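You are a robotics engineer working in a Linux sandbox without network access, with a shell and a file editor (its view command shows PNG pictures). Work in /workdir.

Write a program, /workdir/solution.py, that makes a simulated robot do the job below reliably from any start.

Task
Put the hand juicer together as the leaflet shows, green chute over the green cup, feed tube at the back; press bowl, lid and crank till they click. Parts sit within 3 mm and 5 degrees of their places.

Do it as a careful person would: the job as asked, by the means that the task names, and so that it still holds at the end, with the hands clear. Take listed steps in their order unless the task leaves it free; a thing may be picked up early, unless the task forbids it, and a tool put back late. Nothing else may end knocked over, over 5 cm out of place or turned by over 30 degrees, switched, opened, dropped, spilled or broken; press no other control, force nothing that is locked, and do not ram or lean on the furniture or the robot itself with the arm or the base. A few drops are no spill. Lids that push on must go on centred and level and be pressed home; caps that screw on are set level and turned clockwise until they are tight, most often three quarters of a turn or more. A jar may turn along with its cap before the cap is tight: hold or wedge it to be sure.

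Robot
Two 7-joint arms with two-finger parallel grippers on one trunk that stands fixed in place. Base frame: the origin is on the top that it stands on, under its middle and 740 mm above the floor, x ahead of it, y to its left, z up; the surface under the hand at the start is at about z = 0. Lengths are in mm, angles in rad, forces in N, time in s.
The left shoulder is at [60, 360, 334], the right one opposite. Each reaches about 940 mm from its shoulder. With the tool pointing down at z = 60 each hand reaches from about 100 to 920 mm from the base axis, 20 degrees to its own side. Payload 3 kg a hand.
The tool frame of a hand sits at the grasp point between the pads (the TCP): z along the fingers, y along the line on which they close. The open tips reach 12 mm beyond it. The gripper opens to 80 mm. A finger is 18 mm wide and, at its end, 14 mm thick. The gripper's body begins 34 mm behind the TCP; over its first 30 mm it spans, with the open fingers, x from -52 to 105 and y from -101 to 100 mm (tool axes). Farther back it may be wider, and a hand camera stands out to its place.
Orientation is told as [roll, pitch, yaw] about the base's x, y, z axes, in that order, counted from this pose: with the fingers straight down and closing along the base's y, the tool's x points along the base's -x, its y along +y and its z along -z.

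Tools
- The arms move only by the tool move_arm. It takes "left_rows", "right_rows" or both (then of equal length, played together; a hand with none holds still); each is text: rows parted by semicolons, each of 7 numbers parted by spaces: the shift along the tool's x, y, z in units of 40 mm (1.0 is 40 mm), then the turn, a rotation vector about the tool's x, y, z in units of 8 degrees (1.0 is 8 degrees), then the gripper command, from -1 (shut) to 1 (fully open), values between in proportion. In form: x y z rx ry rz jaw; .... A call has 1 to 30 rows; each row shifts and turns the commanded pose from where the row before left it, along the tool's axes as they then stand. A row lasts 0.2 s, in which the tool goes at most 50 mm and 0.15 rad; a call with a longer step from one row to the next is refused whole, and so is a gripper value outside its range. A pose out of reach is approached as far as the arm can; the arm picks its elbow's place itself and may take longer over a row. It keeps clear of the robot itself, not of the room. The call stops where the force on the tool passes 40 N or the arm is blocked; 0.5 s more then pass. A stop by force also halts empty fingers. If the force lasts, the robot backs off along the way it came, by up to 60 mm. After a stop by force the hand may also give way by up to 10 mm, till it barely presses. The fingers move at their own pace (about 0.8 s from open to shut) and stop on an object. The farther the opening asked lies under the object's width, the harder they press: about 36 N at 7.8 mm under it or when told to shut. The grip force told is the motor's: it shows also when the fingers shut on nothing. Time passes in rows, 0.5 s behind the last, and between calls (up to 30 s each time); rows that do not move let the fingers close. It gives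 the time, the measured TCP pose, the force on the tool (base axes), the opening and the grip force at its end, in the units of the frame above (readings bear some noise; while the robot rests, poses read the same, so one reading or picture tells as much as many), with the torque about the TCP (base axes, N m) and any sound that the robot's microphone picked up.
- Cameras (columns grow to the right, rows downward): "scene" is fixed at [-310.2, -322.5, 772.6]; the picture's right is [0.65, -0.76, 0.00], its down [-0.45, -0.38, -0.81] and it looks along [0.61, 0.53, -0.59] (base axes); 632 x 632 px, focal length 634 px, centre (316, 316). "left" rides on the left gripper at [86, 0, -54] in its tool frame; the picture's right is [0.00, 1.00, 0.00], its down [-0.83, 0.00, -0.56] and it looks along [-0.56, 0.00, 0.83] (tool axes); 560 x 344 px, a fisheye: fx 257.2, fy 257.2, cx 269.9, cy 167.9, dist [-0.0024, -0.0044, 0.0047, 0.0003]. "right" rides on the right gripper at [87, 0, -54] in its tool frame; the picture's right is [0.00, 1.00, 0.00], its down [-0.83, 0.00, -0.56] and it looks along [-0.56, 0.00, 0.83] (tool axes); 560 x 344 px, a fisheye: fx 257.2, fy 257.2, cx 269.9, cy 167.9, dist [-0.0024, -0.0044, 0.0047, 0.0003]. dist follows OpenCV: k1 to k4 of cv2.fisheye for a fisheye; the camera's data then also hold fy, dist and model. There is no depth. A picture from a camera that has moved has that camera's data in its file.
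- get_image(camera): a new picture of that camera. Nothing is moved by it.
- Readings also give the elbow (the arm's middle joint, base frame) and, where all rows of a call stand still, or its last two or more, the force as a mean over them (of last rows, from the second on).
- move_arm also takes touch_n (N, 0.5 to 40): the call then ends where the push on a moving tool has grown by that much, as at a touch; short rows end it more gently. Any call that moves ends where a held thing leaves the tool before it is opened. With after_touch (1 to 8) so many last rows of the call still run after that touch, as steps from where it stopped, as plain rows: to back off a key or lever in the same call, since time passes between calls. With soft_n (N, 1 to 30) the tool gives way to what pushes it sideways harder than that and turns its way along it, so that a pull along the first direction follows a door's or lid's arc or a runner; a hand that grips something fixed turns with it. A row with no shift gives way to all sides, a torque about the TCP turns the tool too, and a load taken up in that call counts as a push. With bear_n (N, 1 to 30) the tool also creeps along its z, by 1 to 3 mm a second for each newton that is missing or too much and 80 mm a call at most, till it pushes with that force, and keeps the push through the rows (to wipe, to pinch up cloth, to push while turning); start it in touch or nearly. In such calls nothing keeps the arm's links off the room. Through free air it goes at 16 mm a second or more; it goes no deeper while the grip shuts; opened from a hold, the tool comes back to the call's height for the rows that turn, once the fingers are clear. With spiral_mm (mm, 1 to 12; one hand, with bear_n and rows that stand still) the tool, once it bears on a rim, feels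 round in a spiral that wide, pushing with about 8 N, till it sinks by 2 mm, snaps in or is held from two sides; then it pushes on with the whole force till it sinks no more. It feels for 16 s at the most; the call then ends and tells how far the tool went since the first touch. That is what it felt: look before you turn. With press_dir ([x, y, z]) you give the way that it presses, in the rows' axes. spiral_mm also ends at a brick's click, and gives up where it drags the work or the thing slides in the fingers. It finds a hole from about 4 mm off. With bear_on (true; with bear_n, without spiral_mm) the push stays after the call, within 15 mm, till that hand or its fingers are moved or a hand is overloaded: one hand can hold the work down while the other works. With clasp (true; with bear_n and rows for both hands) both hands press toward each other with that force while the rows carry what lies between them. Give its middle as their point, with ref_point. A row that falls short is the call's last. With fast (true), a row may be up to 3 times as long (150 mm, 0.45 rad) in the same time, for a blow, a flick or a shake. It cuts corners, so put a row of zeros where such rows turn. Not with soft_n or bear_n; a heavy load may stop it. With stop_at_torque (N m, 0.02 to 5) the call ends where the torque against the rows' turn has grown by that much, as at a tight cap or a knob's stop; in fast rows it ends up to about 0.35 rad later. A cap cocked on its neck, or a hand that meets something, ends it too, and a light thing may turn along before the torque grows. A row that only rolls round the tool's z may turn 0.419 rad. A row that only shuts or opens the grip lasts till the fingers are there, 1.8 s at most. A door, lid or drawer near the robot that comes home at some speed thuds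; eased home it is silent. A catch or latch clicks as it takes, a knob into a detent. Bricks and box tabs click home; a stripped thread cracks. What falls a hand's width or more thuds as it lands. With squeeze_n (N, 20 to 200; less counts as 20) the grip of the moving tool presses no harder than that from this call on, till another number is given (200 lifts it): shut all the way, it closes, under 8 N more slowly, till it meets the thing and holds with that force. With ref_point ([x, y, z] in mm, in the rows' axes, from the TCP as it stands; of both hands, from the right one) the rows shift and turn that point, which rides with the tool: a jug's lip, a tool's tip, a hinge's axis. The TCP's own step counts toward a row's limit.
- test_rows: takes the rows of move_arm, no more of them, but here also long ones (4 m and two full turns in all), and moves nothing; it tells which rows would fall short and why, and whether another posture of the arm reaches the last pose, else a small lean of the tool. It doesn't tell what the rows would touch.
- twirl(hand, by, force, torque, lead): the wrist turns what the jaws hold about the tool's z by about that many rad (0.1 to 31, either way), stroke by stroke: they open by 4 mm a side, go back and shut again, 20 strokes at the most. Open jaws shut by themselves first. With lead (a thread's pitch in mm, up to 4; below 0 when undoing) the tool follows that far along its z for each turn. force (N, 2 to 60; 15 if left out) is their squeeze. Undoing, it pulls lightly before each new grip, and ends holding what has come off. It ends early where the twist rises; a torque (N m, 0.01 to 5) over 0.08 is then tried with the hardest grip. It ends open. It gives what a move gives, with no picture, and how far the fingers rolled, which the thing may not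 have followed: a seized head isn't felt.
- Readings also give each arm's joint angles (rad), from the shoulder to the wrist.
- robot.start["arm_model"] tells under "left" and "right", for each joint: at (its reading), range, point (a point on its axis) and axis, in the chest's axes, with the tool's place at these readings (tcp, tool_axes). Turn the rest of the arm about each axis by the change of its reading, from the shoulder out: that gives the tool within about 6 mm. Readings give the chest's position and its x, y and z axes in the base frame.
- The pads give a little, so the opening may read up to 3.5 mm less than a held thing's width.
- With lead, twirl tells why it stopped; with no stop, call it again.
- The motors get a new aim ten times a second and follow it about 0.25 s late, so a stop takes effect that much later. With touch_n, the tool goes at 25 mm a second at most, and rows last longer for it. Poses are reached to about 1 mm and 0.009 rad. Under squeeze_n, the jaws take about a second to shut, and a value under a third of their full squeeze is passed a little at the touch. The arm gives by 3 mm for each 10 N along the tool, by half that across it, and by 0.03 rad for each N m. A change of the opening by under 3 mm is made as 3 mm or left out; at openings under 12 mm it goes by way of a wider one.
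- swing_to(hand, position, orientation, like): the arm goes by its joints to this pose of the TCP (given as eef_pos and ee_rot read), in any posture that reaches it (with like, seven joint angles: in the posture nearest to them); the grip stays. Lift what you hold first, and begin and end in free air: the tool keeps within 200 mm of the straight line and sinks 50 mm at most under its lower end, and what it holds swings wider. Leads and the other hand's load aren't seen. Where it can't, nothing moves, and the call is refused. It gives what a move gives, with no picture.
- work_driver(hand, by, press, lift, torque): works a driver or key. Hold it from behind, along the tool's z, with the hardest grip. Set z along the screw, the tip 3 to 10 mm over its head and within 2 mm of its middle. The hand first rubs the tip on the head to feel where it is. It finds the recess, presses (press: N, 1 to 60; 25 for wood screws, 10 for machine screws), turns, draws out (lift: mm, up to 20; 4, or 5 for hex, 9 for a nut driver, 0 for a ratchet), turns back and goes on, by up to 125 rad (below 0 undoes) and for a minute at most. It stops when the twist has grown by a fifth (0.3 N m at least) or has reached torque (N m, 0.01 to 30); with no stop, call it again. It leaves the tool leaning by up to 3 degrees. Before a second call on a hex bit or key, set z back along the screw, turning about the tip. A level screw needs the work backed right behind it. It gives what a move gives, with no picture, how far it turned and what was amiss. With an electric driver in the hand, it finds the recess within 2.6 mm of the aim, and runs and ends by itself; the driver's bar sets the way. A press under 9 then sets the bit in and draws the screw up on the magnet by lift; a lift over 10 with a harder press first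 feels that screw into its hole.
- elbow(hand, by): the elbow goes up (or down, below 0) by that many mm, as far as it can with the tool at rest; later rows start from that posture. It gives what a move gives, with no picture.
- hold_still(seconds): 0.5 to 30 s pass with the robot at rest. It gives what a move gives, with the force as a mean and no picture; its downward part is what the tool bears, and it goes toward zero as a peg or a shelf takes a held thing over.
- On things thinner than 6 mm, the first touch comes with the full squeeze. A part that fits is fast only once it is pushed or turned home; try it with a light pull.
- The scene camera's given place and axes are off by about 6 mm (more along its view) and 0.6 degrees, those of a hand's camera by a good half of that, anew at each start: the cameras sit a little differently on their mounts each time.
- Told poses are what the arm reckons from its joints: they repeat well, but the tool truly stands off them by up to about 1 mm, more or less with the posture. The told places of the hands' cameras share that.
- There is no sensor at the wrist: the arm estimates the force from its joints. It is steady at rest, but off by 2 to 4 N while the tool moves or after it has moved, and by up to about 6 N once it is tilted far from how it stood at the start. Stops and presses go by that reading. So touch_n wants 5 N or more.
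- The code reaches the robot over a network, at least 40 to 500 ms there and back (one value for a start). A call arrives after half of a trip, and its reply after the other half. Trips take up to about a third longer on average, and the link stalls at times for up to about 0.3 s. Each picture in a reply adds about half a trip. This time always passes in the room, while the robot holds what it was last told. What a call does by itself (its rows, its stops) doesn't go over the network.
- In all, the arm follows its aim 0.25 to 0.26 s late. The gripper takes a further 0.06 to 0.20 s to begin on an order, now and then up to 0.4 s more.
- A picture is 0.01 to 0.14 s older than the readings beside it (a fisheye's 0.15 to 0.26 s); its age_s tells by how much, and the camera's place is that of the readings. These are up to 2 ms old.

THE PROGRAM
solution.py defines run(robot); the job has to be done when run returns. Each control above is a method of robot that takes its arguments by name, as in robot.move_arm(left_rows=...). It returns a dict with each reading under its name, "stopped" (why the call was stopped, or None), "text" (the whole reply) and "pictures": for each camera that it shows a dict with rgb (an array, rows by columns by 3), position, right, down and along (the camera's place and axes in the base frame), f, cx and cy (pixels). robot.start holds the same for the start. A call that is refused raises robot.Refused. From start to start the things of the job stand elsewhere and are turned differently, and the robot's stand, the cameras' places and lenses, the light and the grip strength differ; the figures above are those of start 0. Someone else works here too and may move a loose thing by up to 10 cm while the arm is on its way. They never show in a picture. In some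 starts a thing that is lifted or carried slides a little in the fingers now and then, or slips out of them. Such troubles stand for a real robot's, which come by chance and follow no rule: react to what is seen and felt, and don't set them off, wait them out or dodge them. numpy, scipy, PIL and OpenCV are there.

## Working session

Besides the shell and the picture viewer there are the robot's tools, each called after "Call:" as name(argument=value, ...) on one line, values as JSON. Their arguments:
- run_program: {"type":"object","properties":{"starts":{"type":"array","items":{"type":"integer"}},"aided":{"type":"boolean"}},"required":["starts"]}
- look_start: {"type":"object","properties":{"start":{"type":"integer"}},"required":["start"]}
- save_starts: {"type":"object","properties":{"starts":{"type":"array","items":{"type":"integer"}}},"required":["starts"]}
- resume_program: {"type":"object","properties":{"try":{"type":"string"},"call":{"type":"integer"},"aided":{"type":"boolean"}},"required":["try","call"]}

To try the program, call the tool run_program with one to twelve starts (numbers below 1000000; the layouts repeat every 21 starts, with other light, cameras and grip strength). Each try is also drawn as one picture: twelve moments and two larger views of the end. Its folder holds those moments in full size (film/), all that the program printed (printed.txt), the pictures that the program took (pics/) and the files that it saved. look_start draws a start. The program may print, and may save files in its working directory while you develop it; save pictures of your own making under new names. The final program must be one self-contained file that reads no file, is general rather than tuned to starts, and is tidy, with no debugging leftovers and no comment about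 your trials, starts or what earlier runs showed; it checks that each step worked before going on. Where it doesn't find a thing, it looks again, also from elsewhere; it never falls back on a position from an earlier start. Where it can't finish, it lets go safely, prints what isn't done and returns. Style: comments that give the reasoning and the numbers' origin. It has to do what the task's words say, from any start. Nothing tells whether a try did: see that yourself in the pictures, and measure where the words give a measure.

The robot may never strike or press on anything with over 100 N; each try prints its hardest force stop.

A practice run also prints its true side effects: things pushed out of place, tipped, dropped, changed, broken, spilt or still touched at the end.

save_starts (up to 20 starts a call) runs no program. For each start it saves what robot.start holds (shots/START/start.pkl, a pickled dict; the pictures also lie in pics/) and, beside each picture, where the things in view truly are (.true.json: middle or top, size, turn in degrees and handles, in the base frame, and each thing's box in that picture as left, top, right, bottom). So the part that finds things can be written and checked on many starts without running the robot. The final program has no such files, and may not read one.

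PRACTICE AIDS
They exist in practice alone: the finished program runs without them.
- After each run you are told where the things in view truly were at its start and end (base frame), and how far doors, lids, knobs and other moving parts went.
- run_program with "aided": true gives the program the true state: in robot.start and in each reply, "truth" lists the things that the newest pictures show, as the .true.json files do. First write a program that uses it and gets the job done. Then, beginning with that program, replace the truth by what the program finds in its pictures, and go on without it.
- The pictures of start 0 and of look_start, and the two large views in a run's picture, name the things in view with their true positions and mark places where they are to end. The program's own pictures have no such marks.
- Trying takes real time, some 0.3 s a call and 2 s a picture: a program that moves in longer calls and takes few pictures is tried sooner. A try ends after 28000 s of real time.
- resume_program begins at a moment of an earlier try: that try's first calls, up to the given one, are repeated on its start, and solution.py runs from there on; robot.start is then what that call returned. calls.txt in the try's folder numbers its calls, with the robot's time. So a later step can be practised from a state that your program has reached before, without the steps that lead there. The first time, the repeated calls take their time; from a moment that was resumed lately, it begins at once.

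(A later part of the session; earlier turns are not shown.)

```bash
cd /workdir; cat src/d_view* src/e_find*
```

```text
def finger_boxes(width):
    """Both fingers at an opening, in the tool's frame: pad and tip, slanted shank, and root."""
    spans = [((0, 14), (-6, 12)), ((6, 21), (-20, -6)), ((4, 26), (-36, -20))]
    return [Box("hand", (-9, 9), sorted(side * (width / 2 + np.array(ys))), zs)
            for side in (-1, 1) for ys, zs in spans]


# The corners of a black pad as its hand's camera sees them, counted from the pad's face.
PAD_CORNERS = [(-7.7, 0.3, -6.5), (-7.7, 7.75, -6.5), (9.9, 8.9, -5.8), (9.9, 8.85, 8.0), (9.9, 1.3, 8.0)]
# The gripper's body, which widens away from the fingers, the box on its back and the camera on its stalk.
BODY_BOXES = [Box("hand", (-20, 20), (-101, 101), (-55, -34)), Box("hand", (-31, 31), (-104, 104), (-105, -55)),
              Box("hand", (-54, -20), (-18, 18), (-88, -48)), Box("hand", (72, 106), (-14, 14), (-78, -42)),
              Box("hand", (25, 80), (-6, 6), (-90, -62))]


# ---------------------------------------------------------------------------------------------
# Pictures

# Brightness and two colour differences: clear plastic differs from the wood mostly in colour.
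OPPONENT = np.array([[1 / 3, 1 / 3, 1 / 3], [0.7, -0.7, 0], [0.45, 0.45, -0.9]], np.float32)
# Beyond this many px from the middle the fisheye's picture fades to black.
LENS_RADIUS = 268
# The slope (share of the brightness per px) at which an edge counts half; the grain gives a third of it.
HALF_EDGE = 0.02


def sample(image, pixels):
    """Bilinear samples of an image at pixel places of any shape."""
    flat = pixels.reshape(-1, 2).astype(np.float32)
    rows = np.resize(flat, (len(flat) // 1024 + 1, 1024, 2))
    values = cv2.remap(image, rows, None, cv2.INTER_LINEAR)
    return values.reshape(-1, *image.shape[2:])[:len(flat)].reshape(*pixels.shape[:-1], *image.shape[2:])


class Mount:
    """Where a hand's camera sits: as told, and the correction that its own pictures call for."""

    def __init__(self):
        self.readings = []
        self.fix = np.eye(4)

    def learn(self, tool, camera):
        self.readings.append(inverse(tool) @ camera)
        mean = np.mean(self.readings, 0)
        self.told = pose(mean[:3, 3], rotvec(mean))

    def calibrate(self, views):
        """Moves the camera till the finger pads lie where they show, in views with one opening.
        Returns whether the pads were found."""
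        # The brightest of all pictures wipes out the room and leaves the black pads.
        merged = View({**views[0].picture, "rgb": np.max([view.rgb for view in views], 0)}, self, 0)
        merged.hand = []
        half = np.mean([view.width for view in views]) / 2
        pads = Wire(*[[(x, side * (half + y), z) for x, y, z in PAD_CORNERS] for side in (-1, 1)])
        fit = Fit([merged], pads, np.eye(4), [3, 3, 4, 0.004, 0.004, 0.005], self.told @ self.fix, carried=True)
        if fit.score > 0.55:
            self.fix = inverse(self.told) @ inverse(fit.frame) @ self.told @ self.fix
        return fit.score > 0.55


class View:
    """One picture of a hand's camera, with the geometry to look things up in it."""

    def __init__(self, picture, mount, width):
        self.picture, self.rgb = picture, picture["rgb"]
        self.mount, self.width = mount, width
        axes = np.array([picture["right"], picture["down"], picture["along"]]).T
        self.told = pose(picture["position"], Rotation.from_matrix(axes).as_rotvec())
        self.focal, self.centre = float(picture["f"]), np.array([picture["cx"], picture["cy"]], np.float32)
        self.lens = [*map(float, picture["dist"][::-1]), 1.0]
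        self.hand = finger_boxes(width) + BODY_BOXES[:2]
        # The shape and pose of what the hand holds, once they are known.
        self.load = []
        self.smooth = cv2.GaussianBlur(self.rgb.astype(np.float32), (0, 0), 0.7)

    @cached_property
    def slopes(self):
        """Slopes count relative to the brightness round about, so that edges in shadow count as much."""
        level = cv2.GaussianBlur(self.smooth.mean(2), (0, 0), 5)[..., None] + 40
        return [np.gradient(self.smooth @ OPPONENT.T, axis=axis) / level for axis in (1, 0)]

    @cached_property
    def grain(self):
        """The edges' directions as doubled angles, so that those of a texture cancel out. They are
        blurred over about 2 mm on the table, half the step of a search."""
        by_x, by_y = self.slopes
        doubled = np.dstack([(by_y ** 2 - by_x ** 2).sum(2), -2 * (by_x * by_y).sum(2)])
        doubled /= (by_x ** 2 + by_y ** 2).sum(2, keepdims=True) + HALF_EDGE ** 2
        return cv2.GaussianBlur(doubled, (0, 0), 1.6 * self.focal / max(self.told[2, 3], 200))

    @cached_property
    def tones(self):
        # 8 is added since the grain would rule the colour of what is nearly black.
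        red, green, blue = np.moveaxis(self.smooth + 8, 2, 0)
        return np.log(np.dstack([(red + green + blue) / 3, red / green, blue / green]))

    @property
    def camera(self):
        return self.told @ self.mount.fix

    @property
    def tool(self):
        """The tool's pose. The camera's told pose is free of the noise that the tool's reading bears."""
        return self.told @ inverse(self.mount.told)

    def project(self, points):
        into = inverse(self.camera).astype(np.float32)
        local = np.asarray(points, np.float32) @ into[:3, :3].T + into[:3, 3]
        off_axis = np.hypot(local[..., 0], local[..., 1]) + 1e-6
        angle = np.arctan2(off_axis, local[..., 2])
        bent = self.focal * angle * np.polyval(np.float32(self.lens), angle * angle)
        return self.centre + local[..., :2] * (bent / off_axis)[..., None]

    def rays(self, pixels):
        offset = (pixels - self.centre) / self.focal
        angle = bent = length(offset)
        for _ in range(3):
            angle = bent / np.polyval(self.lens, angle * angle)
        local = np.concatenate([unit(offset) * np.sin(angle)[..., None], np.cos(angle)[..., None]], -1)
        return local @ self.camera[:3, :3].T

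    def frames(self, pixels, border=3):
        """Which pixel places lie in the lit part of the picture."""
        size = np.array(self.rgb.shape[1::-1])
        inside = ((pixels > border) & (pixels < size - 1 - border)).all(-1)
        return inside & (length(pixels - size / 2) < LENS_RADIUS)

    def behind_hand(self, points, margin):
        into = inverse(self.tool)
        points, eye = apply(into, points), apply(into, self.camera[:3, 3])
        return sum((box.blocks(points, eye, -margin) for box in self.hand), np.zeros(len(points))) > 0

    def shows(self, points, others=()):
        """Which points are in the picture and hidden neither by the hand nor by the other things."""
        shown = self.frames(self.project(points)) & ~self.behind_hand(points, 1.5)
        eye = self.camera[:3, 3]
        for shape, frame in [*others, *self.load]:
            if shown.any():
                into = inverse(frame)
                local, local_eye = apply(into, points[shown]), apply(into, eye)
                if length(np.cross(unit(local - local_eye), shape.middle - local_eye)).min() < shape.reach:
                    shown[shown] = ~shape.hides(local, local_eye)
        return shown


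# ---------------------------------------------------------------------------------------------
# Fitting shapes to pictures

# A shape's edges err together (light, rounded corners), so this many samples count as one measurement.
SAMPLES_PER_MEASURE = 6


class Trace:
    """A shape's visible edges in one view, and how edge-like the picture is along each one's normal."""

    def __init__(self, view, shape, frame, reach, others=()):
        eye = view.camera[:3, 3]
        points, tangents, against = shape.outline(apply(inverse(frame), eye))
        points, tangents = apply(frame, points), tangents @ frame[:3, :3].T
        self.whole = len(points)
        shown = view.shows(points, others)
        self.points, tangents, self.against = points[shown], tangents[shown], against[shown]
        self.pixels = view.project(self.points)
        along = view.project(self.points + tangents) - self.pixels
        self.weights = np.minimum(length(along) * EDGE_STEP / 3, 1) * np.where(self.against, 1, 0.6)
        along = unit(along)
        self.normals = along[:, ::-1] * (1, -1)
        # px along the normal for each mm that a point moves in space
        across = unit(np.cross(self.points - eye, tangents))
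        self.levers = across * ((view.project(self.points + across) - self.pixels) * self.normals).sum(1)[:, None]
        self.offsets = spread(-reach, reach, 0.5)
        places = self.pixels[:, None] + self.offsets[:, None] * self.normals[:, None]
        by_x, by_y = (sample(slope, places) for slope in view.slopes)
        crossing, running = (length(by_x * way[:, None, :1] + by_y * way[:, None, 1:])
                             for way in (self.normals, along))
        self.slope = crossing
        self.strength = crossing ** 2 / (crossing ** 2 + 4 * running ** 2 + HALF_EDGE ** 2)

    def peaks(self):
        """Where along the normals the edges lie (px, between samples), and how strong they are."""
        before, here, after = self.slope[:, :-2], self.slope[:, 1:-1], self.slope[:, 2:]
        is_peak = (here > before) & (here >= after)
        between = 0.25 * (after - before) / np.where(is_peak, 2 * here - before - after, 1)
        return self.offsets[1:-1] + between * is_peak, self.strength[:, 1:-1] * is_peak

    def ridges(self, blur):
        """The peaks as a profile again, each spread over about blur px."""
        places, strengths = self.peaks()
        best = np.zeros_like(self.slope)
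        span = int(4 * blur) + 1
        padded_places, padded = (np.pad(a, ((0, 0), (span + 1, span + 1))) for a in (places, strengths))
        for start in range(2 * span + 1):
            window = slice(start, start + best.shape[1])
            bell = np.exp(-0.5 * ((padded_places[:, window] - self.offsets) / blur) ** 2)
            best = np.maximum(best, padded[:, window] * bell)
        return best

    def pull(self, moved, blur):
        """For edges moved by so many px: where the picture wants them, and how firmly (0 to 1)."""
        places, strengths = self.peaks()
        votes = strengths * np.exp(-0.5 * ((places - moved[:, None]) / blur) ** 2)
        total = votes.sum(1) + 1e-9
        return (votes * places).sum(1) / total, total / (total + 0.25)

    def by_motion(self, frame):
        """px for each mm and rad that the thing moves along and about the axes of frame."""
        arms = np.cross(self.points - frame[:3, 3], self.levers)
        return np.hstack([self.levers @ frame[:3, :3], arms @ frame[:3, :3]])

    def support(self):
        return (self.weights * self.ridges(0.9)[:, len(self.offsets) // 2]).sum()


def settle(traces, jacobians, errors, sigmas, blurs):
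    """The step of the unknowns that brings the traced edges onto the pictures' edges, and its
    covariance. errors tells how far the unknowns already are from what is expected of them."""
    step = np.zeros(len(sigmas))
    for blur in blurs:
        normal, right = np.diag(sigmas ** -2.0), -errors / sigmas ** 2
        for trace, jacobian in zip(traces, jacobians):
            wanted, firmness = trace.pull(jacobian @ step, blur)
            weighted = jacobian.T * (trace.weights * firmness / (SAMPLES_PER_MEASURE * 0.5 ** 2))
            normal += weighted @ jacobian
            right += weighted @ wanted
        step = np.linalg.solve(normal, right)
    return step, np.linalg.inv(normal)


def moved_by(frame, axes, step):
    """frame after a step (shift and turn) along and about the given axes."""
    return axes @ pose(step[:3], step[3:]) @ inverse(axes) @ frame


class Fit:
    """The pose of a shape that suits some views best, near an expected pose.

    sigmas are the doubts about that pose along and about the given axes (by default its own).
    With carried, the poses are in the tool's frame. score is the share of the visible edges that the
    pictures bear out, last_score the same for the last picture alone, and shown the share of the edges
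    that the best view has sight of."""

    def __init__(self, views, shape, frame, sigmas, axes=None, others=(), carried=False):
        sigmas = np.array(sigmas, float)
        axes = frame if axes is None else axes
        bases = [view.tool if carried else np.eye(4) for view in views]

        def trace_all(step, reach):
            placed = moved_by(frame, axes, step)
            pivot = shifted(axes, axes[:3, :3] @ step[:3])
            traces = [Trace(view, shape, base @ placed, reach, others) for view, base in zip(views, bases)]
            return traces, [trace.by_motion(base @ pivot) for trace, base in zip(traces, bases)]

        step = self.search(trace_all, sigmas)
        for blurs in ((1.5, 1.2, 1.0, 1.0), (1.0, 0.8, 0.7, 0.7)):
            more, self.covariance = settle(*trace_all(step, 4), step, sigmas, blurs)
            step = step + more
        traces = trace_all(step, 3)[0]
        self.step, self.frame = step, moved_by(frame, axes, step)
        self.shown = max(len(trace.points) / max(trace.whole, 1) for trace in traces)
        supports, weights = np.transpose([(trace.support(), trace.weights.sum()) for trace in traces])
        self.score, self.last_score = supports.sum() / max(weights.sum(), 20), supports[-1] / max(weights[-1], 20)

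    @staticmethod
    def search(trace_all, sigmas):
        """The best of many random steps, drawn ever closer round the best ones so far. Plain descent
        would catch on the wrong edge of a thin wall."""
        traces, jacobians = trace_all(np.zeros(6), 1)
        jacobian = np.vstack(jacobians)
        if not len(jacobian):
            return np.zeros(6)
        reach = np.clip(np.ceil(2.5 * np.percentile(length(jacobian * sigmas), 80)), 4, 40)
        traces = trace_all(np.zeros(6), reach)[0]
        weights = np.concatenate([trace.weights for trace in traces])
        some = slice(None, None, len(weights) // 400 + 1)
        ridges = np.vstack([trace.ridges(1.1) for trace in traces])[some] * weights[some, None]
        ridges[:, [0, -1]] = 0
        random = np.random.default_rng(0)
        best = np.zeros((1, 6))
        for scale in (1.3, 0.5, 0.25, 0.12, 0.06):
            steps = np.vstack([best, random.choice(best, 1200) + random.normal(size=(1200, 6)) * sigmas * scale])
            columns = np.clip(np.rint(2 * (steps @ jacobian[some].T + reach)), 0, ridges.shape[1] - 1).astype(int)
            scores = ridges[np.arange(len(ridges)), columns].sum(1) / weights[some].sum()
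            best = steps[np.argsort(0.002 * ((steps / sigmas) ** 2).sum(1) - scores)[:12]]
        return best[0]


# ---------------------------------------------------------------------------------------------
# Finding things

def average(views, shape, frames, judge, mind_hand=True):
    """For many poses of a shape: the mean of judge's verdicts over the views that show it, the near
    ones counting most. Where no view shows it well, the mean fades to nothing."""
    middles = apply(frames, [shape.middle])[:, 0]
    totals, weights = np.zeros(len(frames)), np.full(len(frames), 0.15)
    for view in views:
        eye = view.camera[:3, 3]
        nearness = np.minimum(400 / length(middles - eye), 1) ** 3
        shown = np.flatnonzero((nearness > 0.25) & view.frames(view.project(middles), 10))
        if mind_hand:
            shown = shown[~view.behind_hand(middles[shown], 2)]
        for batch in np.array_split(shown, len(shown) // 2000 + 1):
            if len(batch):
                turns, places = np.float32(frames[batch, :3, :3]), np.float32(frames[batch, None, :3, 3])
                eyes = np.float32((eye - places) @ turns)[:, 0]
                totals[batch] += nearness[batch] * judge(view, shape, turns.transpose(0, 2, 1), places, eyes)
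        weights[shown] += nearness[shown]
    return totals / weights


def by_colour(view, shape, turns, places, eyes):
    """The share of the shape's near side that has its colour in the picture."""
    points, normals = np.float32(shape.skin[shape.swatches]), np.float32(shape.normals[shape.swatches])
    middle, width = np.float32([TONES[colour] for colour in shape.colours[shape.swatches]]).transpose(1, 0, 2)
    tones = sample(view.tones, view.project(points @ turns + places))
    facing = np.maximum(unit(eyes) @ normals.T, 0) + 0.01
    return (facing * np.exp(-0.25 * length((tones - middle) / width) ** 2)).sum(1) / facing.sum(1)


def by_edges(view, shape, turns, places, eyes):
    """How well the picture's edges run along the shape's outline."""
    points, tangents, weights = shape.sketch(eyes)
    points = points @ turns + places
    pixels = view.project(points)
    x, y = np.moveaxis(view.project(points + tangents @ turns) - pixels, 2, 0)
    grain = sample(view.grain, pixels)
    along = (grain[..., 0] * (x * x - y * y) + grain[..., 1] * 2 * x * y) / (x * x + y * y + 1e-6)
    return (weights * along).sum(1) / weights.sum(1)


def likeness(views, shape, frames):
    return average(views, shape, frames, by_edges) * average(views, shape, frames, by_colour)


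def distinct(frames, scores, point, count, apart):
    """The best poses among many, such that a given point of theirs lies well apart."""
    places = apply(frames, [point])[:, 0]
    order, chosen = np.argsort(-scores), []
    while len(order) and len(chosen) < count:
        chosen.append(order[0])
        order = order[length(places[order] - places[order[0]]) > apart]
    return frames[chosen]


def about(point, turns):
    """Many turns (rotation vectors) about a point."""
    frames = np.tile(np.eye(4), (len(turns), 1, 1))
    frames[:, :3, :3] = Rotation.from_rotvec(turns).as_matrix()
    frames[:, :3, 3] = point - frames[:, :3, :3] @ point
    return frames


def rests(name):
    """The ways in which a thing may rest at the origin, but for turns about its own (or its core's) axis."""
    if name == "crank":
        # Upright on its peg, or lying with its knob on the table or on the draining board.
        knob = pose(-CORES[name].middle)
        lying = [yawed(yaw, height * UP) @ pose(turn=(np.pi / 2, 0, 0)) @ knob
                 for yaw in spread(0, 2 * np.pi, 0.53)[1:] for height in (11, 23)]
        return np.array([shifted(knob, 58 * UP), *lying])
    # The ring and the washer lie on pads of the draining board, which are 18 mm high.
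    return np.array([pose(height * UP) for height in ((18, 0) if name in ("ring", "washer") else (0,))])


def flat_crank(place, yaw, side):
    """The crank lying on one side (1 or -1) with its middle over a place on the table."""
    # Its knob is 3.7 mm stouter than its hub, which slopes the arm by 0.048 rad.
    frame = yawed(yaw, 7.3 * UP) @ pose(turn=(0, -0.048, 0)) @ pose(turn=(side * np.pi / 2, 0, 0))
    return shifted(frame, (place - apply(frame, SHAPES["crank"].middle)) * (1, 1, 0))


def restings(name, place):
    """Poses in which a thing may be put down at a place."""
    yaws = spread(0, 2 * np.pi, np.pi / 4)[1:] if name in CORES else [0]
    if name == "crank":
        return [flat_crank(place, yaw, side) for yaw in yaws for side in (1, -1)]
    return [yawed(yaw, place) for yaw in yaws]


def candidates(views, name, places):
    """The likeliest poses of a thing that rests at one of the places."""
    shape, core, ways = SHAPES[name], CORES.get(name, SHAPES[name]), rests(name)
    # The colour is cheap to judge and little changed by a turn, so it thins out the places first.
    by_height = {round(apply(way, core.middle)[2]): way for way in ways}.values()
    colours = np.max([average(views, core, shifted(np.tile(way, (len(places), 1, 1)), places), by_colour)
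                      for way in by_height], 0)
    places = places[np.argsort(-colours)[:min((colours > 0.3).sum(), 40000 // len(ways))]]
    frames = shifted(np.tile(ways, (len(places), 1, 1, 1)), places[:, None]).reshape(-1, 4, 4)
    seeds = distinct(frames, likeness(views, core, frames), core.middle, 6, 15) if len(frames) else []
    if core is shape:
        return seeds
    spins = about(core.middle, spread(0, 2 * np.pi, 0.07)[1:, None] * UP)
    doubts = [2, 2, 3, 0.12, 0.12, 0.12] if name == "crank" else [1.5, 1.5, 0, 0, 0, 0.04]
    random, found = np.random.default_rng(0), []
    for seed in seeds:
        frames = shifted((ways[:, None] @ spins).reshape(-1, 4, 4), apply(seed, core.middle) * (1, 1, 0))
        for scale in (1, 1, 0.6, 0.3, 0):
            frames = frames[apply(frames, shape.points[::8])[..., 2].min(1) > -6]
            scores = likeness(views, shape, frames)
            frames = frames[np.argsort(-scores)[:40]]
            if scale:
                steps = random.normal(size=(600, 6)) * doubts * scale
                more = shifted(random.choice(frames, 600) @ about(core.middle, steps[:, 3:]), steps[:, :3])
                frames = np.vstack([frames, more])
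        found.append(frames[0])
    return found


def showing(views, shape, frame, count):
    """The nearest views among those that show a thing."""
    middle = apply(frame, [shape.middle])
    views = [view for view in views if view.shows(middle)[0]]
    return sorted(views, key=lambda view: length(view.camera[:3, 3] - middle[0]))[:count]


def sighting(views, name, frame, doubt=2.0, others=()):
    """A resting thing fitted near a pose (doubt: how near, in mm), with merit telling how surely it is that."""
    shape = SHAPES[name]
    # Only the crank rests askew. A round thing's turn can't be told.
    tilt = 0.06 if name == "crank" else 0.004
    turn = 0.05 if name in CORES else 1e-4
    rise = 2.5 if name in ("ring", "washer", "crank") else 0.7
    axes = pose(apply(frame, shape.middle))
    fit = Fit(views, shape, frame, [doubt, doubt, rise, tilt, tilt, turn], axes, others)
    if name == "crank" and abs(fit.frame[2, 1]) > 0.95:
        # A picture from above hardly shows the arm's slope, but on the bare table that is known.
        middle = apply(fit.frame, shape.middle)
        frame = flat_crank(middle, np.arctan2(fit.frame[1, 0], fit.frame[0, 0]), np.sign(fit.frame[2, 1]))
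        flat = Fit(views, shape, frame, [2, 2, 0.7, 0.004, 0.004, 0.02], pose(middle), others)
        fit = flat if flat.score > fit.score - 0.05 else fit
    # A few edges of a thing that is mostly hidden fit almost anywhere.
    colour = average(views, shape, fit.frame[None], by_colour, mind_hand=False)[0]
    fit.merit = fit.score * min(fit.shown / 0.7, 1) * colour
    return fit
```

```bash
cd /workdir; cat src/f_arm* src/g_room*
```

```text
# ---------------------------------------------------------------------------------------------
# Arms

# move_arm's units, and steps a little under its limits of 50 mm and 0.15 rad a row.
ROW_MM, ROW_RAD = 40.0, np.radians(8)
STEP_MM, STEP_RAD = 45.0, 0.14
FULLY_OPEN = 80.0
# The gripper's body and the last joint, in the tool's frame. The points lie too close for the auger's pin to pass.
BODY = np.float32(Shape(*BODY_BOXES, Tube("hand", 48, -290, -105)).cloud(11))
# The forearm, in a frame at the wrist with x toward the elbow. Along z, the wrist's axis, it
# stands far out toward the robot's middle.
FOREARM = np.float32(Shape(Tube("hand", 53, -56, 130), Box("hand", (0, 150), (-45, 45), (45, 125)),
                           Tube("hand", 60, 110, 250, frame=pose(turn=(0, np.pi / 2, 0)))).cloud(13))


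class Kinematics:
    """An arm's joints, to tell comfortable tool poses from strained ones for many poses at once."""

    # Elbow up, forearm sloping down, fingers straight down.
    PLAIN = np.array([0, 0.2, 0, 2.2, 0, 1.15, 0])

    def __init__(self, model, chest):
        self.at, self.axes = np.array(model["at"]), unit(np.array(model["axis"]))
        self.points = apply(chest, model["point"])
        self.low, self.high = np.array(model["range"]).T
        self.tool = chest @ pose(model["tcp"], Rotation.from_matrix(np.transpose(model["tool_axes"])).as_rotvec())
        self.shoulder = self.points[0]

    def chain(self, angles):
        """For each set of joint angles: the tool's pose, and a point and the direction of each axis."""
        frames = np.tile(np.eye(4), (len(angles), 1, 1))
        points, axes = [], []
        for point, axis, turns in zip(self.points, self.axes, (angles - self.at).T):
            points.append(frames[:, :3, :3] @ point + frames[:, :3, 3])
            axes.append(frames[:, :3, :3] @ axis)
            steps = np.tile(np.eye(4), (len(angles), 1, 1))
            steps[:, :3, :3] = Rotation.from_rotvec(turns[:, None] * axis).as_matrix()
            steps[:, :3, 3] = point - steps[:, :3, :3] @ point
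            frames = frames @ steps
        return frames @ self.tool, np.stack(points, 1), np.stack(axes, 1)

    def hull(self, angles):
        """For each set of joint angles: points on the arm from the fingers' roots to near the elbow."""
        tools, points, axes = self.chain(angles)
        # The left arm is the right one's mirror image.
        mirror = np.sign(self.shoulder[1])
        x, z = mirror * axes[:, 4], -mirror * axes[:, 5]
        forearms = FOREARM @ np.float32(np.stack([x, np.cross(z, x), z], 1)) + np.float32(points[:, None, 5])
        return np.hstack([np.float32(apply(tools, BODY)), forearms])

    def distance(self, point):
        return length((point - self.shoulder)[:2])

    def bearing(self, tools):
        return np.arctan2(tools[..., 1, 3] - self.shoulder[1], tools[..., 0, 3] - self.shoulder[0])

    def solve(self, tools):
        """Joint angles for the poses, with the elbow as upright as may be, and how strained each
        posture is (infinite where there is none)."""
        angles = np.tile(self.PLAIN, (len(tools), 1))
        up_first, up_last = np.sign(self.chain(angles[:1])[2][0, [0, 6], 2])
        angles[:, 0] = up_first * self.bearing(tools)
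        roll = up_last * (np.arctan2(-tools[:, 0, 1], tools[:, 1, 1]) - self.bearing(tools))
        middle = (self.low[6] + self.high[6]) / 2
        angles[:, 6] = middle + wrap(roll - middle)
        for _ in range(20):
            now, points, axes = self.chain(angles)
            # 300 mm weigh as much as a rad.
            jacobian = np.concatenate([np.cross(axes, now[:, None, :3, 3] - points) / 300, axes], 2)
            error = np.hstack([(tools - now)[:, :3, 3] / 300, rotvec(tools @ inverse(now))])
            beyond = angles - np.clip(angles, self.low + 0.1, self.high - 0.1)
            springs = 0.3 * (beyond != 0) + 2e-4 * (np.arange(7) == 2)
            slack = np.where(beyond != 0, beyond, angles)
            normal = jacobian @ jacobian.transpose(0, 2, 1) + (springs + 2e-3)[..., None] * np.eye(7)
            step = np.linalg.solve(normal, jacobian @ error[..., None] - (springs * slack)[..., None])[..., 0]
            angles += step / np.maximum(1, np.abs(step).max(1, keepdims=True) / 0.4)
        margins = np.hstack([angles - self.low, self.high - angles])
        strain = 4 * np.exp(-margins / 0.12).sum(1) + angles[:, 2] ** 2 + 0.15 * angles[:, 4] ** 2
        return angles, np.where((length(error) < 0.004) & (margins.min(1) > 0.07), strain, np.inf)

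    def between(self, start, goal):
        """Joint angles that lead evenly from one pose to another: round the arm's own foot, and the
        way round that the wrist can take."""
        first, last = self.solve(np.array([start, goal]))[0]
        return np.linspace(first, last, int(np.abs(last - first).max() / 0.045) + 2)

    def stages(self, start, goal, count):
        """The two poses and some on the way between them, at most count steps of 0.045 rad apart."""
        angles = self.between(start, goal)
        return np.array([start, *self.chain(angles[spread(0, len(angles) - 1, count).astype(int)])[0][1:-1], goal])


def rows_between(start, way, step_mm, step_rad):
    """The shifts and turns, in the tool's axes, that lead from a pose straight through the given ones."""
    rows = []
    for goal in way:
        shift, turn = goal[:3, 3] - start[:3, 3], rotvec(inverse(start) @ goal)
        count = int(max(1, np.ceil(length(shift) / step_mm), np.ceil(length(turn) / step_rad)))
        for done in range(count):
            axes = (start @ pose(turn=turn * done / count))[:3, :3]
            rows.append([*(shift @ axes / count / ROW_MM), *(turn / count / ROW_RAD)])
        start = goal
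    return rows


class Arm:
    def __init__(self, robot, side, readings):
        """readings is the dict of the latest readings, which both arms keep up to date."""
        self.robot, self.side, self.readings = robot, side, readings
        chest = pose(readings["chest position"], Rotation.from_matrix(np.transpose(readings["chest axes"])).as_rotvec())
        self.kinematics = Kinematics(readings["arm_model"][side], chest)
        self.mount = Mount()
        # Rows count from the commanded pose, which the robot doesn't tell: it is kept track of here.
        self.aim = self.tool
        self.opening = FULLY_OPEN
        self.clicked = False
        # Poses at which something went wrong, so that they and their like are shunned.
        self.snags = []

    def read(self, name):
        return np.array(self.readings[f"{self.side}_{name}"])

    @property
    def tool(self):
        return pose(self.read("eef_pos"), Rotation.from_euler("xyz", self.read("ee_rot")).as_rotvec()) @ FINGERS_DOWN

    @property
    def width(self):
        return float(self.read("width"))

    def text(self, rows):
        jaw = self.opening / FULLY_OPEN * 2 - 1
        return {f"{self.side}_rows": ";".join(" ".join(f"{value:.5f}" for value in [*row, jaw]) for row in rows)}

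    def note(self, reply):
        """Takes in a reply. Returns whether the call ran to its end."""
        self.readings.update(reply)
        self.clicked |= any(word in reply.get("heard", "") for word in ("snap", "click"))
        if reply["stopped"] or any("out of reach" in key for key in reply):
            # The robot then takes the place where it is for the commanded one.
            self.aim = self.tool
            return False
        return True

    def play(self, rows, **options):
        """Runs rows in as many calls as it takes. Returns whether all of them ran to their end."""
        return all(self.note(self.robot.move_arm(**self.text(rows[first:first + 30]), **options))
                   for first in range(0, len(rows), 30))

    def arrived(self, goal):
        gap = inverse(goal) @ self.tool
        # In free air a gap means that the count has gone astray; under a load it is the arm's give.
        astray = (length(gap[:3, 3]) > 2.5 or length(rotvec(gap)) > 0.015) and length(self.read("ft_force")) < 9
        self.aim = self.tool if astray else goal
        return length(gap[:3, 3]) < 6

    def move(self, *way, step=STEP_MM, **options):
        """Goes straight from pose to pose. Returns whether it got to the last one."""
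        return self.play(rows_between(self.aim, way, step, STEP_RAD), **options) and self.arrived(way[-1])

    def swing(self, goal):
        """Goes to a pose by the joints, and so ends in the posture that the plans reckon with: on long
        ways by rows the elbow wanders off sideways. Returns whether it got there."""
        turn = Rotation.from_matrix((goal @ inverse(FINGERS_DOWN))[:3, :3]).as_euler("xyz")
        try:
            reply = self.robot.swing_to(hand=self.side, position=goal[:3, 3].tolist(), orientation=turn.tolist(),
                                        like=self.kinematics.solve(goal[None])[0][0].tolist())
        except self.robot.Refused:
            return self.move(*self.kinematics.stages(self.aim, goal, 3)[1:])
        return self.note(reply) and self.arrived(goal)

    def grip(self, opening, **options):
        self.opening = opening
        self.play([[0] * 6], **options)

    def reaches(self, way):
        """Asks the robot whether it can follow the poses; it also knows about its mast and other arm."""
        try:
            reply = self.robot.test_rows(**self.text(rows_between(self.aim, way, np.inf, np.inf)))
        except self.robot.Refused:
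            return False
        return not any("fall short" in key for key in reply)

    def look(self):
        # A picture is up to 0.26 s old, so the arm has to have been at rest for that long.
        self.play([[0] * 6])
        view = View(self.robot.get_image(camera=self.side)["pictures"][self.side], self.mount, self.width)
        self.mount.learn(self.tool, view.told)
        # The joints' friction holds the tool some 0.7 mm off its aim; from here on rows make up for that.
        self.aim = view.tool
        return view

    def station(self, bearing, radius, height, pitch=0.0):
        """A tool pose told from the arm's foot, with the hand's camera looking outward."""
        return tool_at(self.kinematics.shoulder * (1, 1, 0) + radius * heading(bearing) + height * UP, bearing, pitch)


# ---------------------------------------------------------------------------------------------
# The room

# The wall behind the leaflets is too bare to be matched in pictures; it stands this far ahead.
BACK_WALL = 745.0
# The heights of the leaflets, which are the tallest things on the bench, of the auger, which is the
# tallest loose part, and of the draining board.
TALLEST, TALLEST_PART, BOARD = 270.0, 95.0, 11.0


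def depth_points(first, second):
    """Points on everything that two views, one beside the other, both show within 560 mm."""
    eye, across = first.camera[:3, 3], second.camera[:3, 3] - first.camera[:3, 3]
    along = unit(np.cross(across, first.camera[:3, 1]))
    axes = np.array([unit(across), np.cross(along, unit(across)), along])
    focal, columns, rows = 240, np.arange(-470, 370), np.arange(-190, 190)
    rays = np.dstack([*np.meshgrid(columns / focal, rows / focal), np.ones((len(rows), len(columns)))]) @ axes
    pixels = [view.project(view.camera[:3, 3] + rays) for view in (first, second)]
    matcher = cv2.StereoSGBM_create(0, 112, 5, 600, 3600, 1, 31, 12, 150, 1, cv2.STEREO_SGBM_MODE_HH)
    shifts = matcher.compute(*(np.uint8(sample(view.smooth, at)) for view, at in zip((first, second), pixels))) / 16
    points = eye + rays * (focal * length(across) / np.maximum(shifts, 1))[..., None]
    sound = (length(points - eye) < 560) & first.frames(pixels[0], 6)
    for view in (first, second):
        sound[sound] = ~view.behind_hand(points[sound], 5)
    return points[ndimage.binary_erosion(sound, iterations=2)]


def disc(radius):
    return cv2.getStructuringElement(cv2.MORPH_ELLIPSE, (2 * radius + 1, 2 * radius + 1))


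class Room:
    """A map of heights over the bench: the juicer's parts from their shapes, all else from stereo pictures."""

    CELL, CORNER, SIZE = 2.0, np.array([-200, -620]), (520, 820)
    # mm by which the map is widened. The first is for the fingers, the second for the rest of the arm;
    # coming within the others only counts against a pose.
    MARGINS = (2, 4, 10, 20)

    def __init__(self, feet):
        self.feet = feet
        self.things = {}
        self.clouds = {name: shape.cloud(2.5) for name, shape in SHAPES.items()}
        self.places = lattice(*(self.CORNER[k] + self.CELL * (np.arange(self.SIZE[k]) + 0.5) for k in (0, 1)), [0])
        self.places = self.places.reshape(*self.SIZE, 3)
        # Till it has been seen, all of the bench counts as taken.
        self.fixed = np.full(self.SIZE, TALLEST, np.float32)
        self.bare = self.covered = self.mats = np.zeros(self.SIZE, bool)

    def cells(self, points):
        return tuple(np.clip((points[..., k] - self.CORNER[k]) / self.CELL, 0, self.SIZE[k] - 1).astype(int) for k in (0, 1))

    def tops(self, points, blank=0.0):
        """The highest of the points in each cell."""
        heights = np.full(self.SIZE, blank, np.float32)
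        np.maximum.at(heights, self.cells(points), points[:, 2])
        return heights

    def footprint(self, names, margin):
        """The cells within margin of some things."""
        covered = np.zeros(self.SIZE, np.uint8)
        for name in names:
            covered[self.cells(apply(self.things[name], self.clouds[name]))] = 1
        return cv2.dilate(np.uint8(ndimage.binary_fill_holes(cv2.dilate(covered, disc(1)))), disc(int(margin / self.CELL))) > 0

    def warmth(self, view):
        """log(red / blue) of each cell as a view shows it."""
        pixels = view.project(self.places + BOARD * UP)
        return np.where(view.frames(pixels, 10), sample(view.tones[..., 1] - view.tones[..., 2], pixels), np.nan)

    def learn_ground(self, views):
        """Tells flat things by their colour, counted from that of the wood round the stand: the other
        kits' grey mats are bluer by about 0.45, the draining board by 0.9."""
        warmth = np.array([self.warmth(view) for view in views])
        warmth -= np.nanmedian(warmth[:, length(self.places - self.things["stand"][:3, 3]) < 300])
        self.bare = ndimage.binary_closing((np.abs(warmth) < 0.22).sum(0) > 2, iterations=2)
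        # The board is over 60 mm wide and the mats over 110 mm; no part hides that much wood but the stand.
        others = np.uint8(~self.bare & ~self.footprint(["stand"], 14))
        self.covered, self.mats = (cv2.morphologyEx(others, cv2.MORPH_OPEN, disc(size)) > 0 for size in (7, 23))

    def homeliness(self, point):
        """How likely a place is for a part of this kit: they lie round their stand, and not on a mat."""
        apart = length(point - self.things["stand"][:3, 3]) if "stand" in self.things else 0
        return (1 - 0.6 * self.mats[self.cells(point)]) / (1 + (apart / 650) ** 6)

    def learn_heights(self, views):
        """Maps all but the juicer's parts and the arms from views that come in pairs."""
        clouds = [depth_points(*pair) for pair in zip(views[::2], views[1::2])]
        maps = np.sort([cv2.dilate(self.tops(cloud[cloud[:, 2] < 330], -1000), disc(2)) for cloud in clouds], 0)
        # A false match makes a speck in mid air, which no second pair bears out.
        heights = np.where(maps[-2] > -1000, maps[-2], maps[-1])
        unseen = heights == -1000
        # Matching smears a thing over its surroundings, the lower the farther out.
        heights[self.footprint(self.things, 12) | self.footprint(self.things, 32) & (heights < 42)] = 0
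        for foot in self.feet:
            heights[length(self.places - foot) < 140] = 0
        # Of the mast, only its foot and bracket belong on the map.
        heights = np.where(self.places[..., 0] < 120, np.minimum(heights, 135), heights)
        # What is hidden is taken to be like its surroundings, and behind a leaflet as tall as its top.
        heights = heights[tuple(ndimage.distance_transform_edt(heights == -1000, return_indices=True)[1])]
        behind = np.maximum.accumulate((heights > 100) & (self.places[..., 0] > 500))
        heights = np.maximum(heights, np.maximum.accumulate(behind * np.where(unseen, TALLEST, heights)))
        # Matching errs by up to 20 mm on bare wood, and by up to 45 mm in specks of a few square cm.
        patches, count = ndimage.label(heights > 24)
        is_speck = (np.bincount(patches.ravel()) < 60) & (ndimage.maximum(heights, patches, range(count + 1)) < 45)
        flat = BOARD * (self.covered & ~self.footprint(self.things.keys() - {"ring", "washer", "crank"}, 14))
        # Matching also blunts thin tops by about 10 mm.
        self.fixed = np.where((patches > 0) & ~is_speck[patches], heights + 10, flat).astype(np.float32)

    def heights(self, without=None, things=None):
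        clouds = [apply(frame, self.clouds[name]) for name, frame in (things or self.things).items() if name != without]
        return np.maximum(self.fixed, self.tops(np.vstack([*clouds, np.empty((0, 3))])))

    def open_places(self, name, count):
        """Places on the bare table, well apart, with the most room for a thing and for the hand round it."""
        free = self.bare & (self.heights(without=name) == 0) & (self.places[..., 0] > 120)
        for foot in self.feet:
            free &= length(self.places - foot) > 230
        room = ndimage.distance_transform_edt(free) * self.CELL
        places, room = self.places[room > SHAPES[name].reach + 5], room[room > SHAPES[name].reach + 5]
        merits = np.minimum(room, 110) - 0.15 * length(places - self.things["stand"][:3, 3])
        return distinct(shifted(np.tile(np.eye(4), (len(places), 1, 1)), places), merits, (0, 0, 0), count, 90)[:, :3, 3]

    def widened(self, heights):
        return [cv2.dilate(heights, disc(int(margin / self.CELL))) for margin in self.MARGINS]

    def depth(self, tops, points):
        """By how much each set of points has to rise to lie above a map."""
        return np.maximum(tops[self.cells(points)] - points[..., 2], 0).max(-1)

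    def gaps(self, points):
        """How far points stay outside the room that the robot keeps free round its arms' feet, waists and
        shoulders and round its mast."""
        girth = np.interp(points[..., 2], (130, 150, 220, 260), (98, 72, 72, 100))
        return np.min([length(points[..., :2] - foot[:2]) - girth for foot in self.feet] + [length(points[..., :2]) - 35], 0)

    def crowding(self, maps, fingers, body):
        """For many sets of points on the fingers and on the rest of the arm: how cramped they are,
        and infinity where they can't come straight down to their place."""
        points = np.concatenate([fingers, body], 1)
        cells, heights = self.cells(points), points[..., 2]
        is_body, is_hand = (np.arange(points.shape[1]) >= fingers.shape[1],
                            np.arange(points.shape[1]) < fingers.shape[1] + len(BODY))
        below = [widened[cells] for widened in maps]
        gaps = np.minimum(self.gaps(points), BACK_WALL - points[..., 0])
        # The robot swings its forearm clear of itself where it can, and is asked about that later.
        blocked = (heights < np.where(is_body, below[1] + 3, below[0])) | is_hand & (gaps < -8) | (points[..., 0] > BACK_WALL)
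        cost = 0
        for margin, tops in zip(self.MARGINS[1:], below[1:]):
            close = (tops > 0) & (heights < tops + margin / 2) | (gaps < margin) | is_body & (heights < margin)
            cost = cost + np.sqrt(close.sum(1)) * 0.5 / margin
        return np.where(blocked.any(1), np.inf, cost)
```

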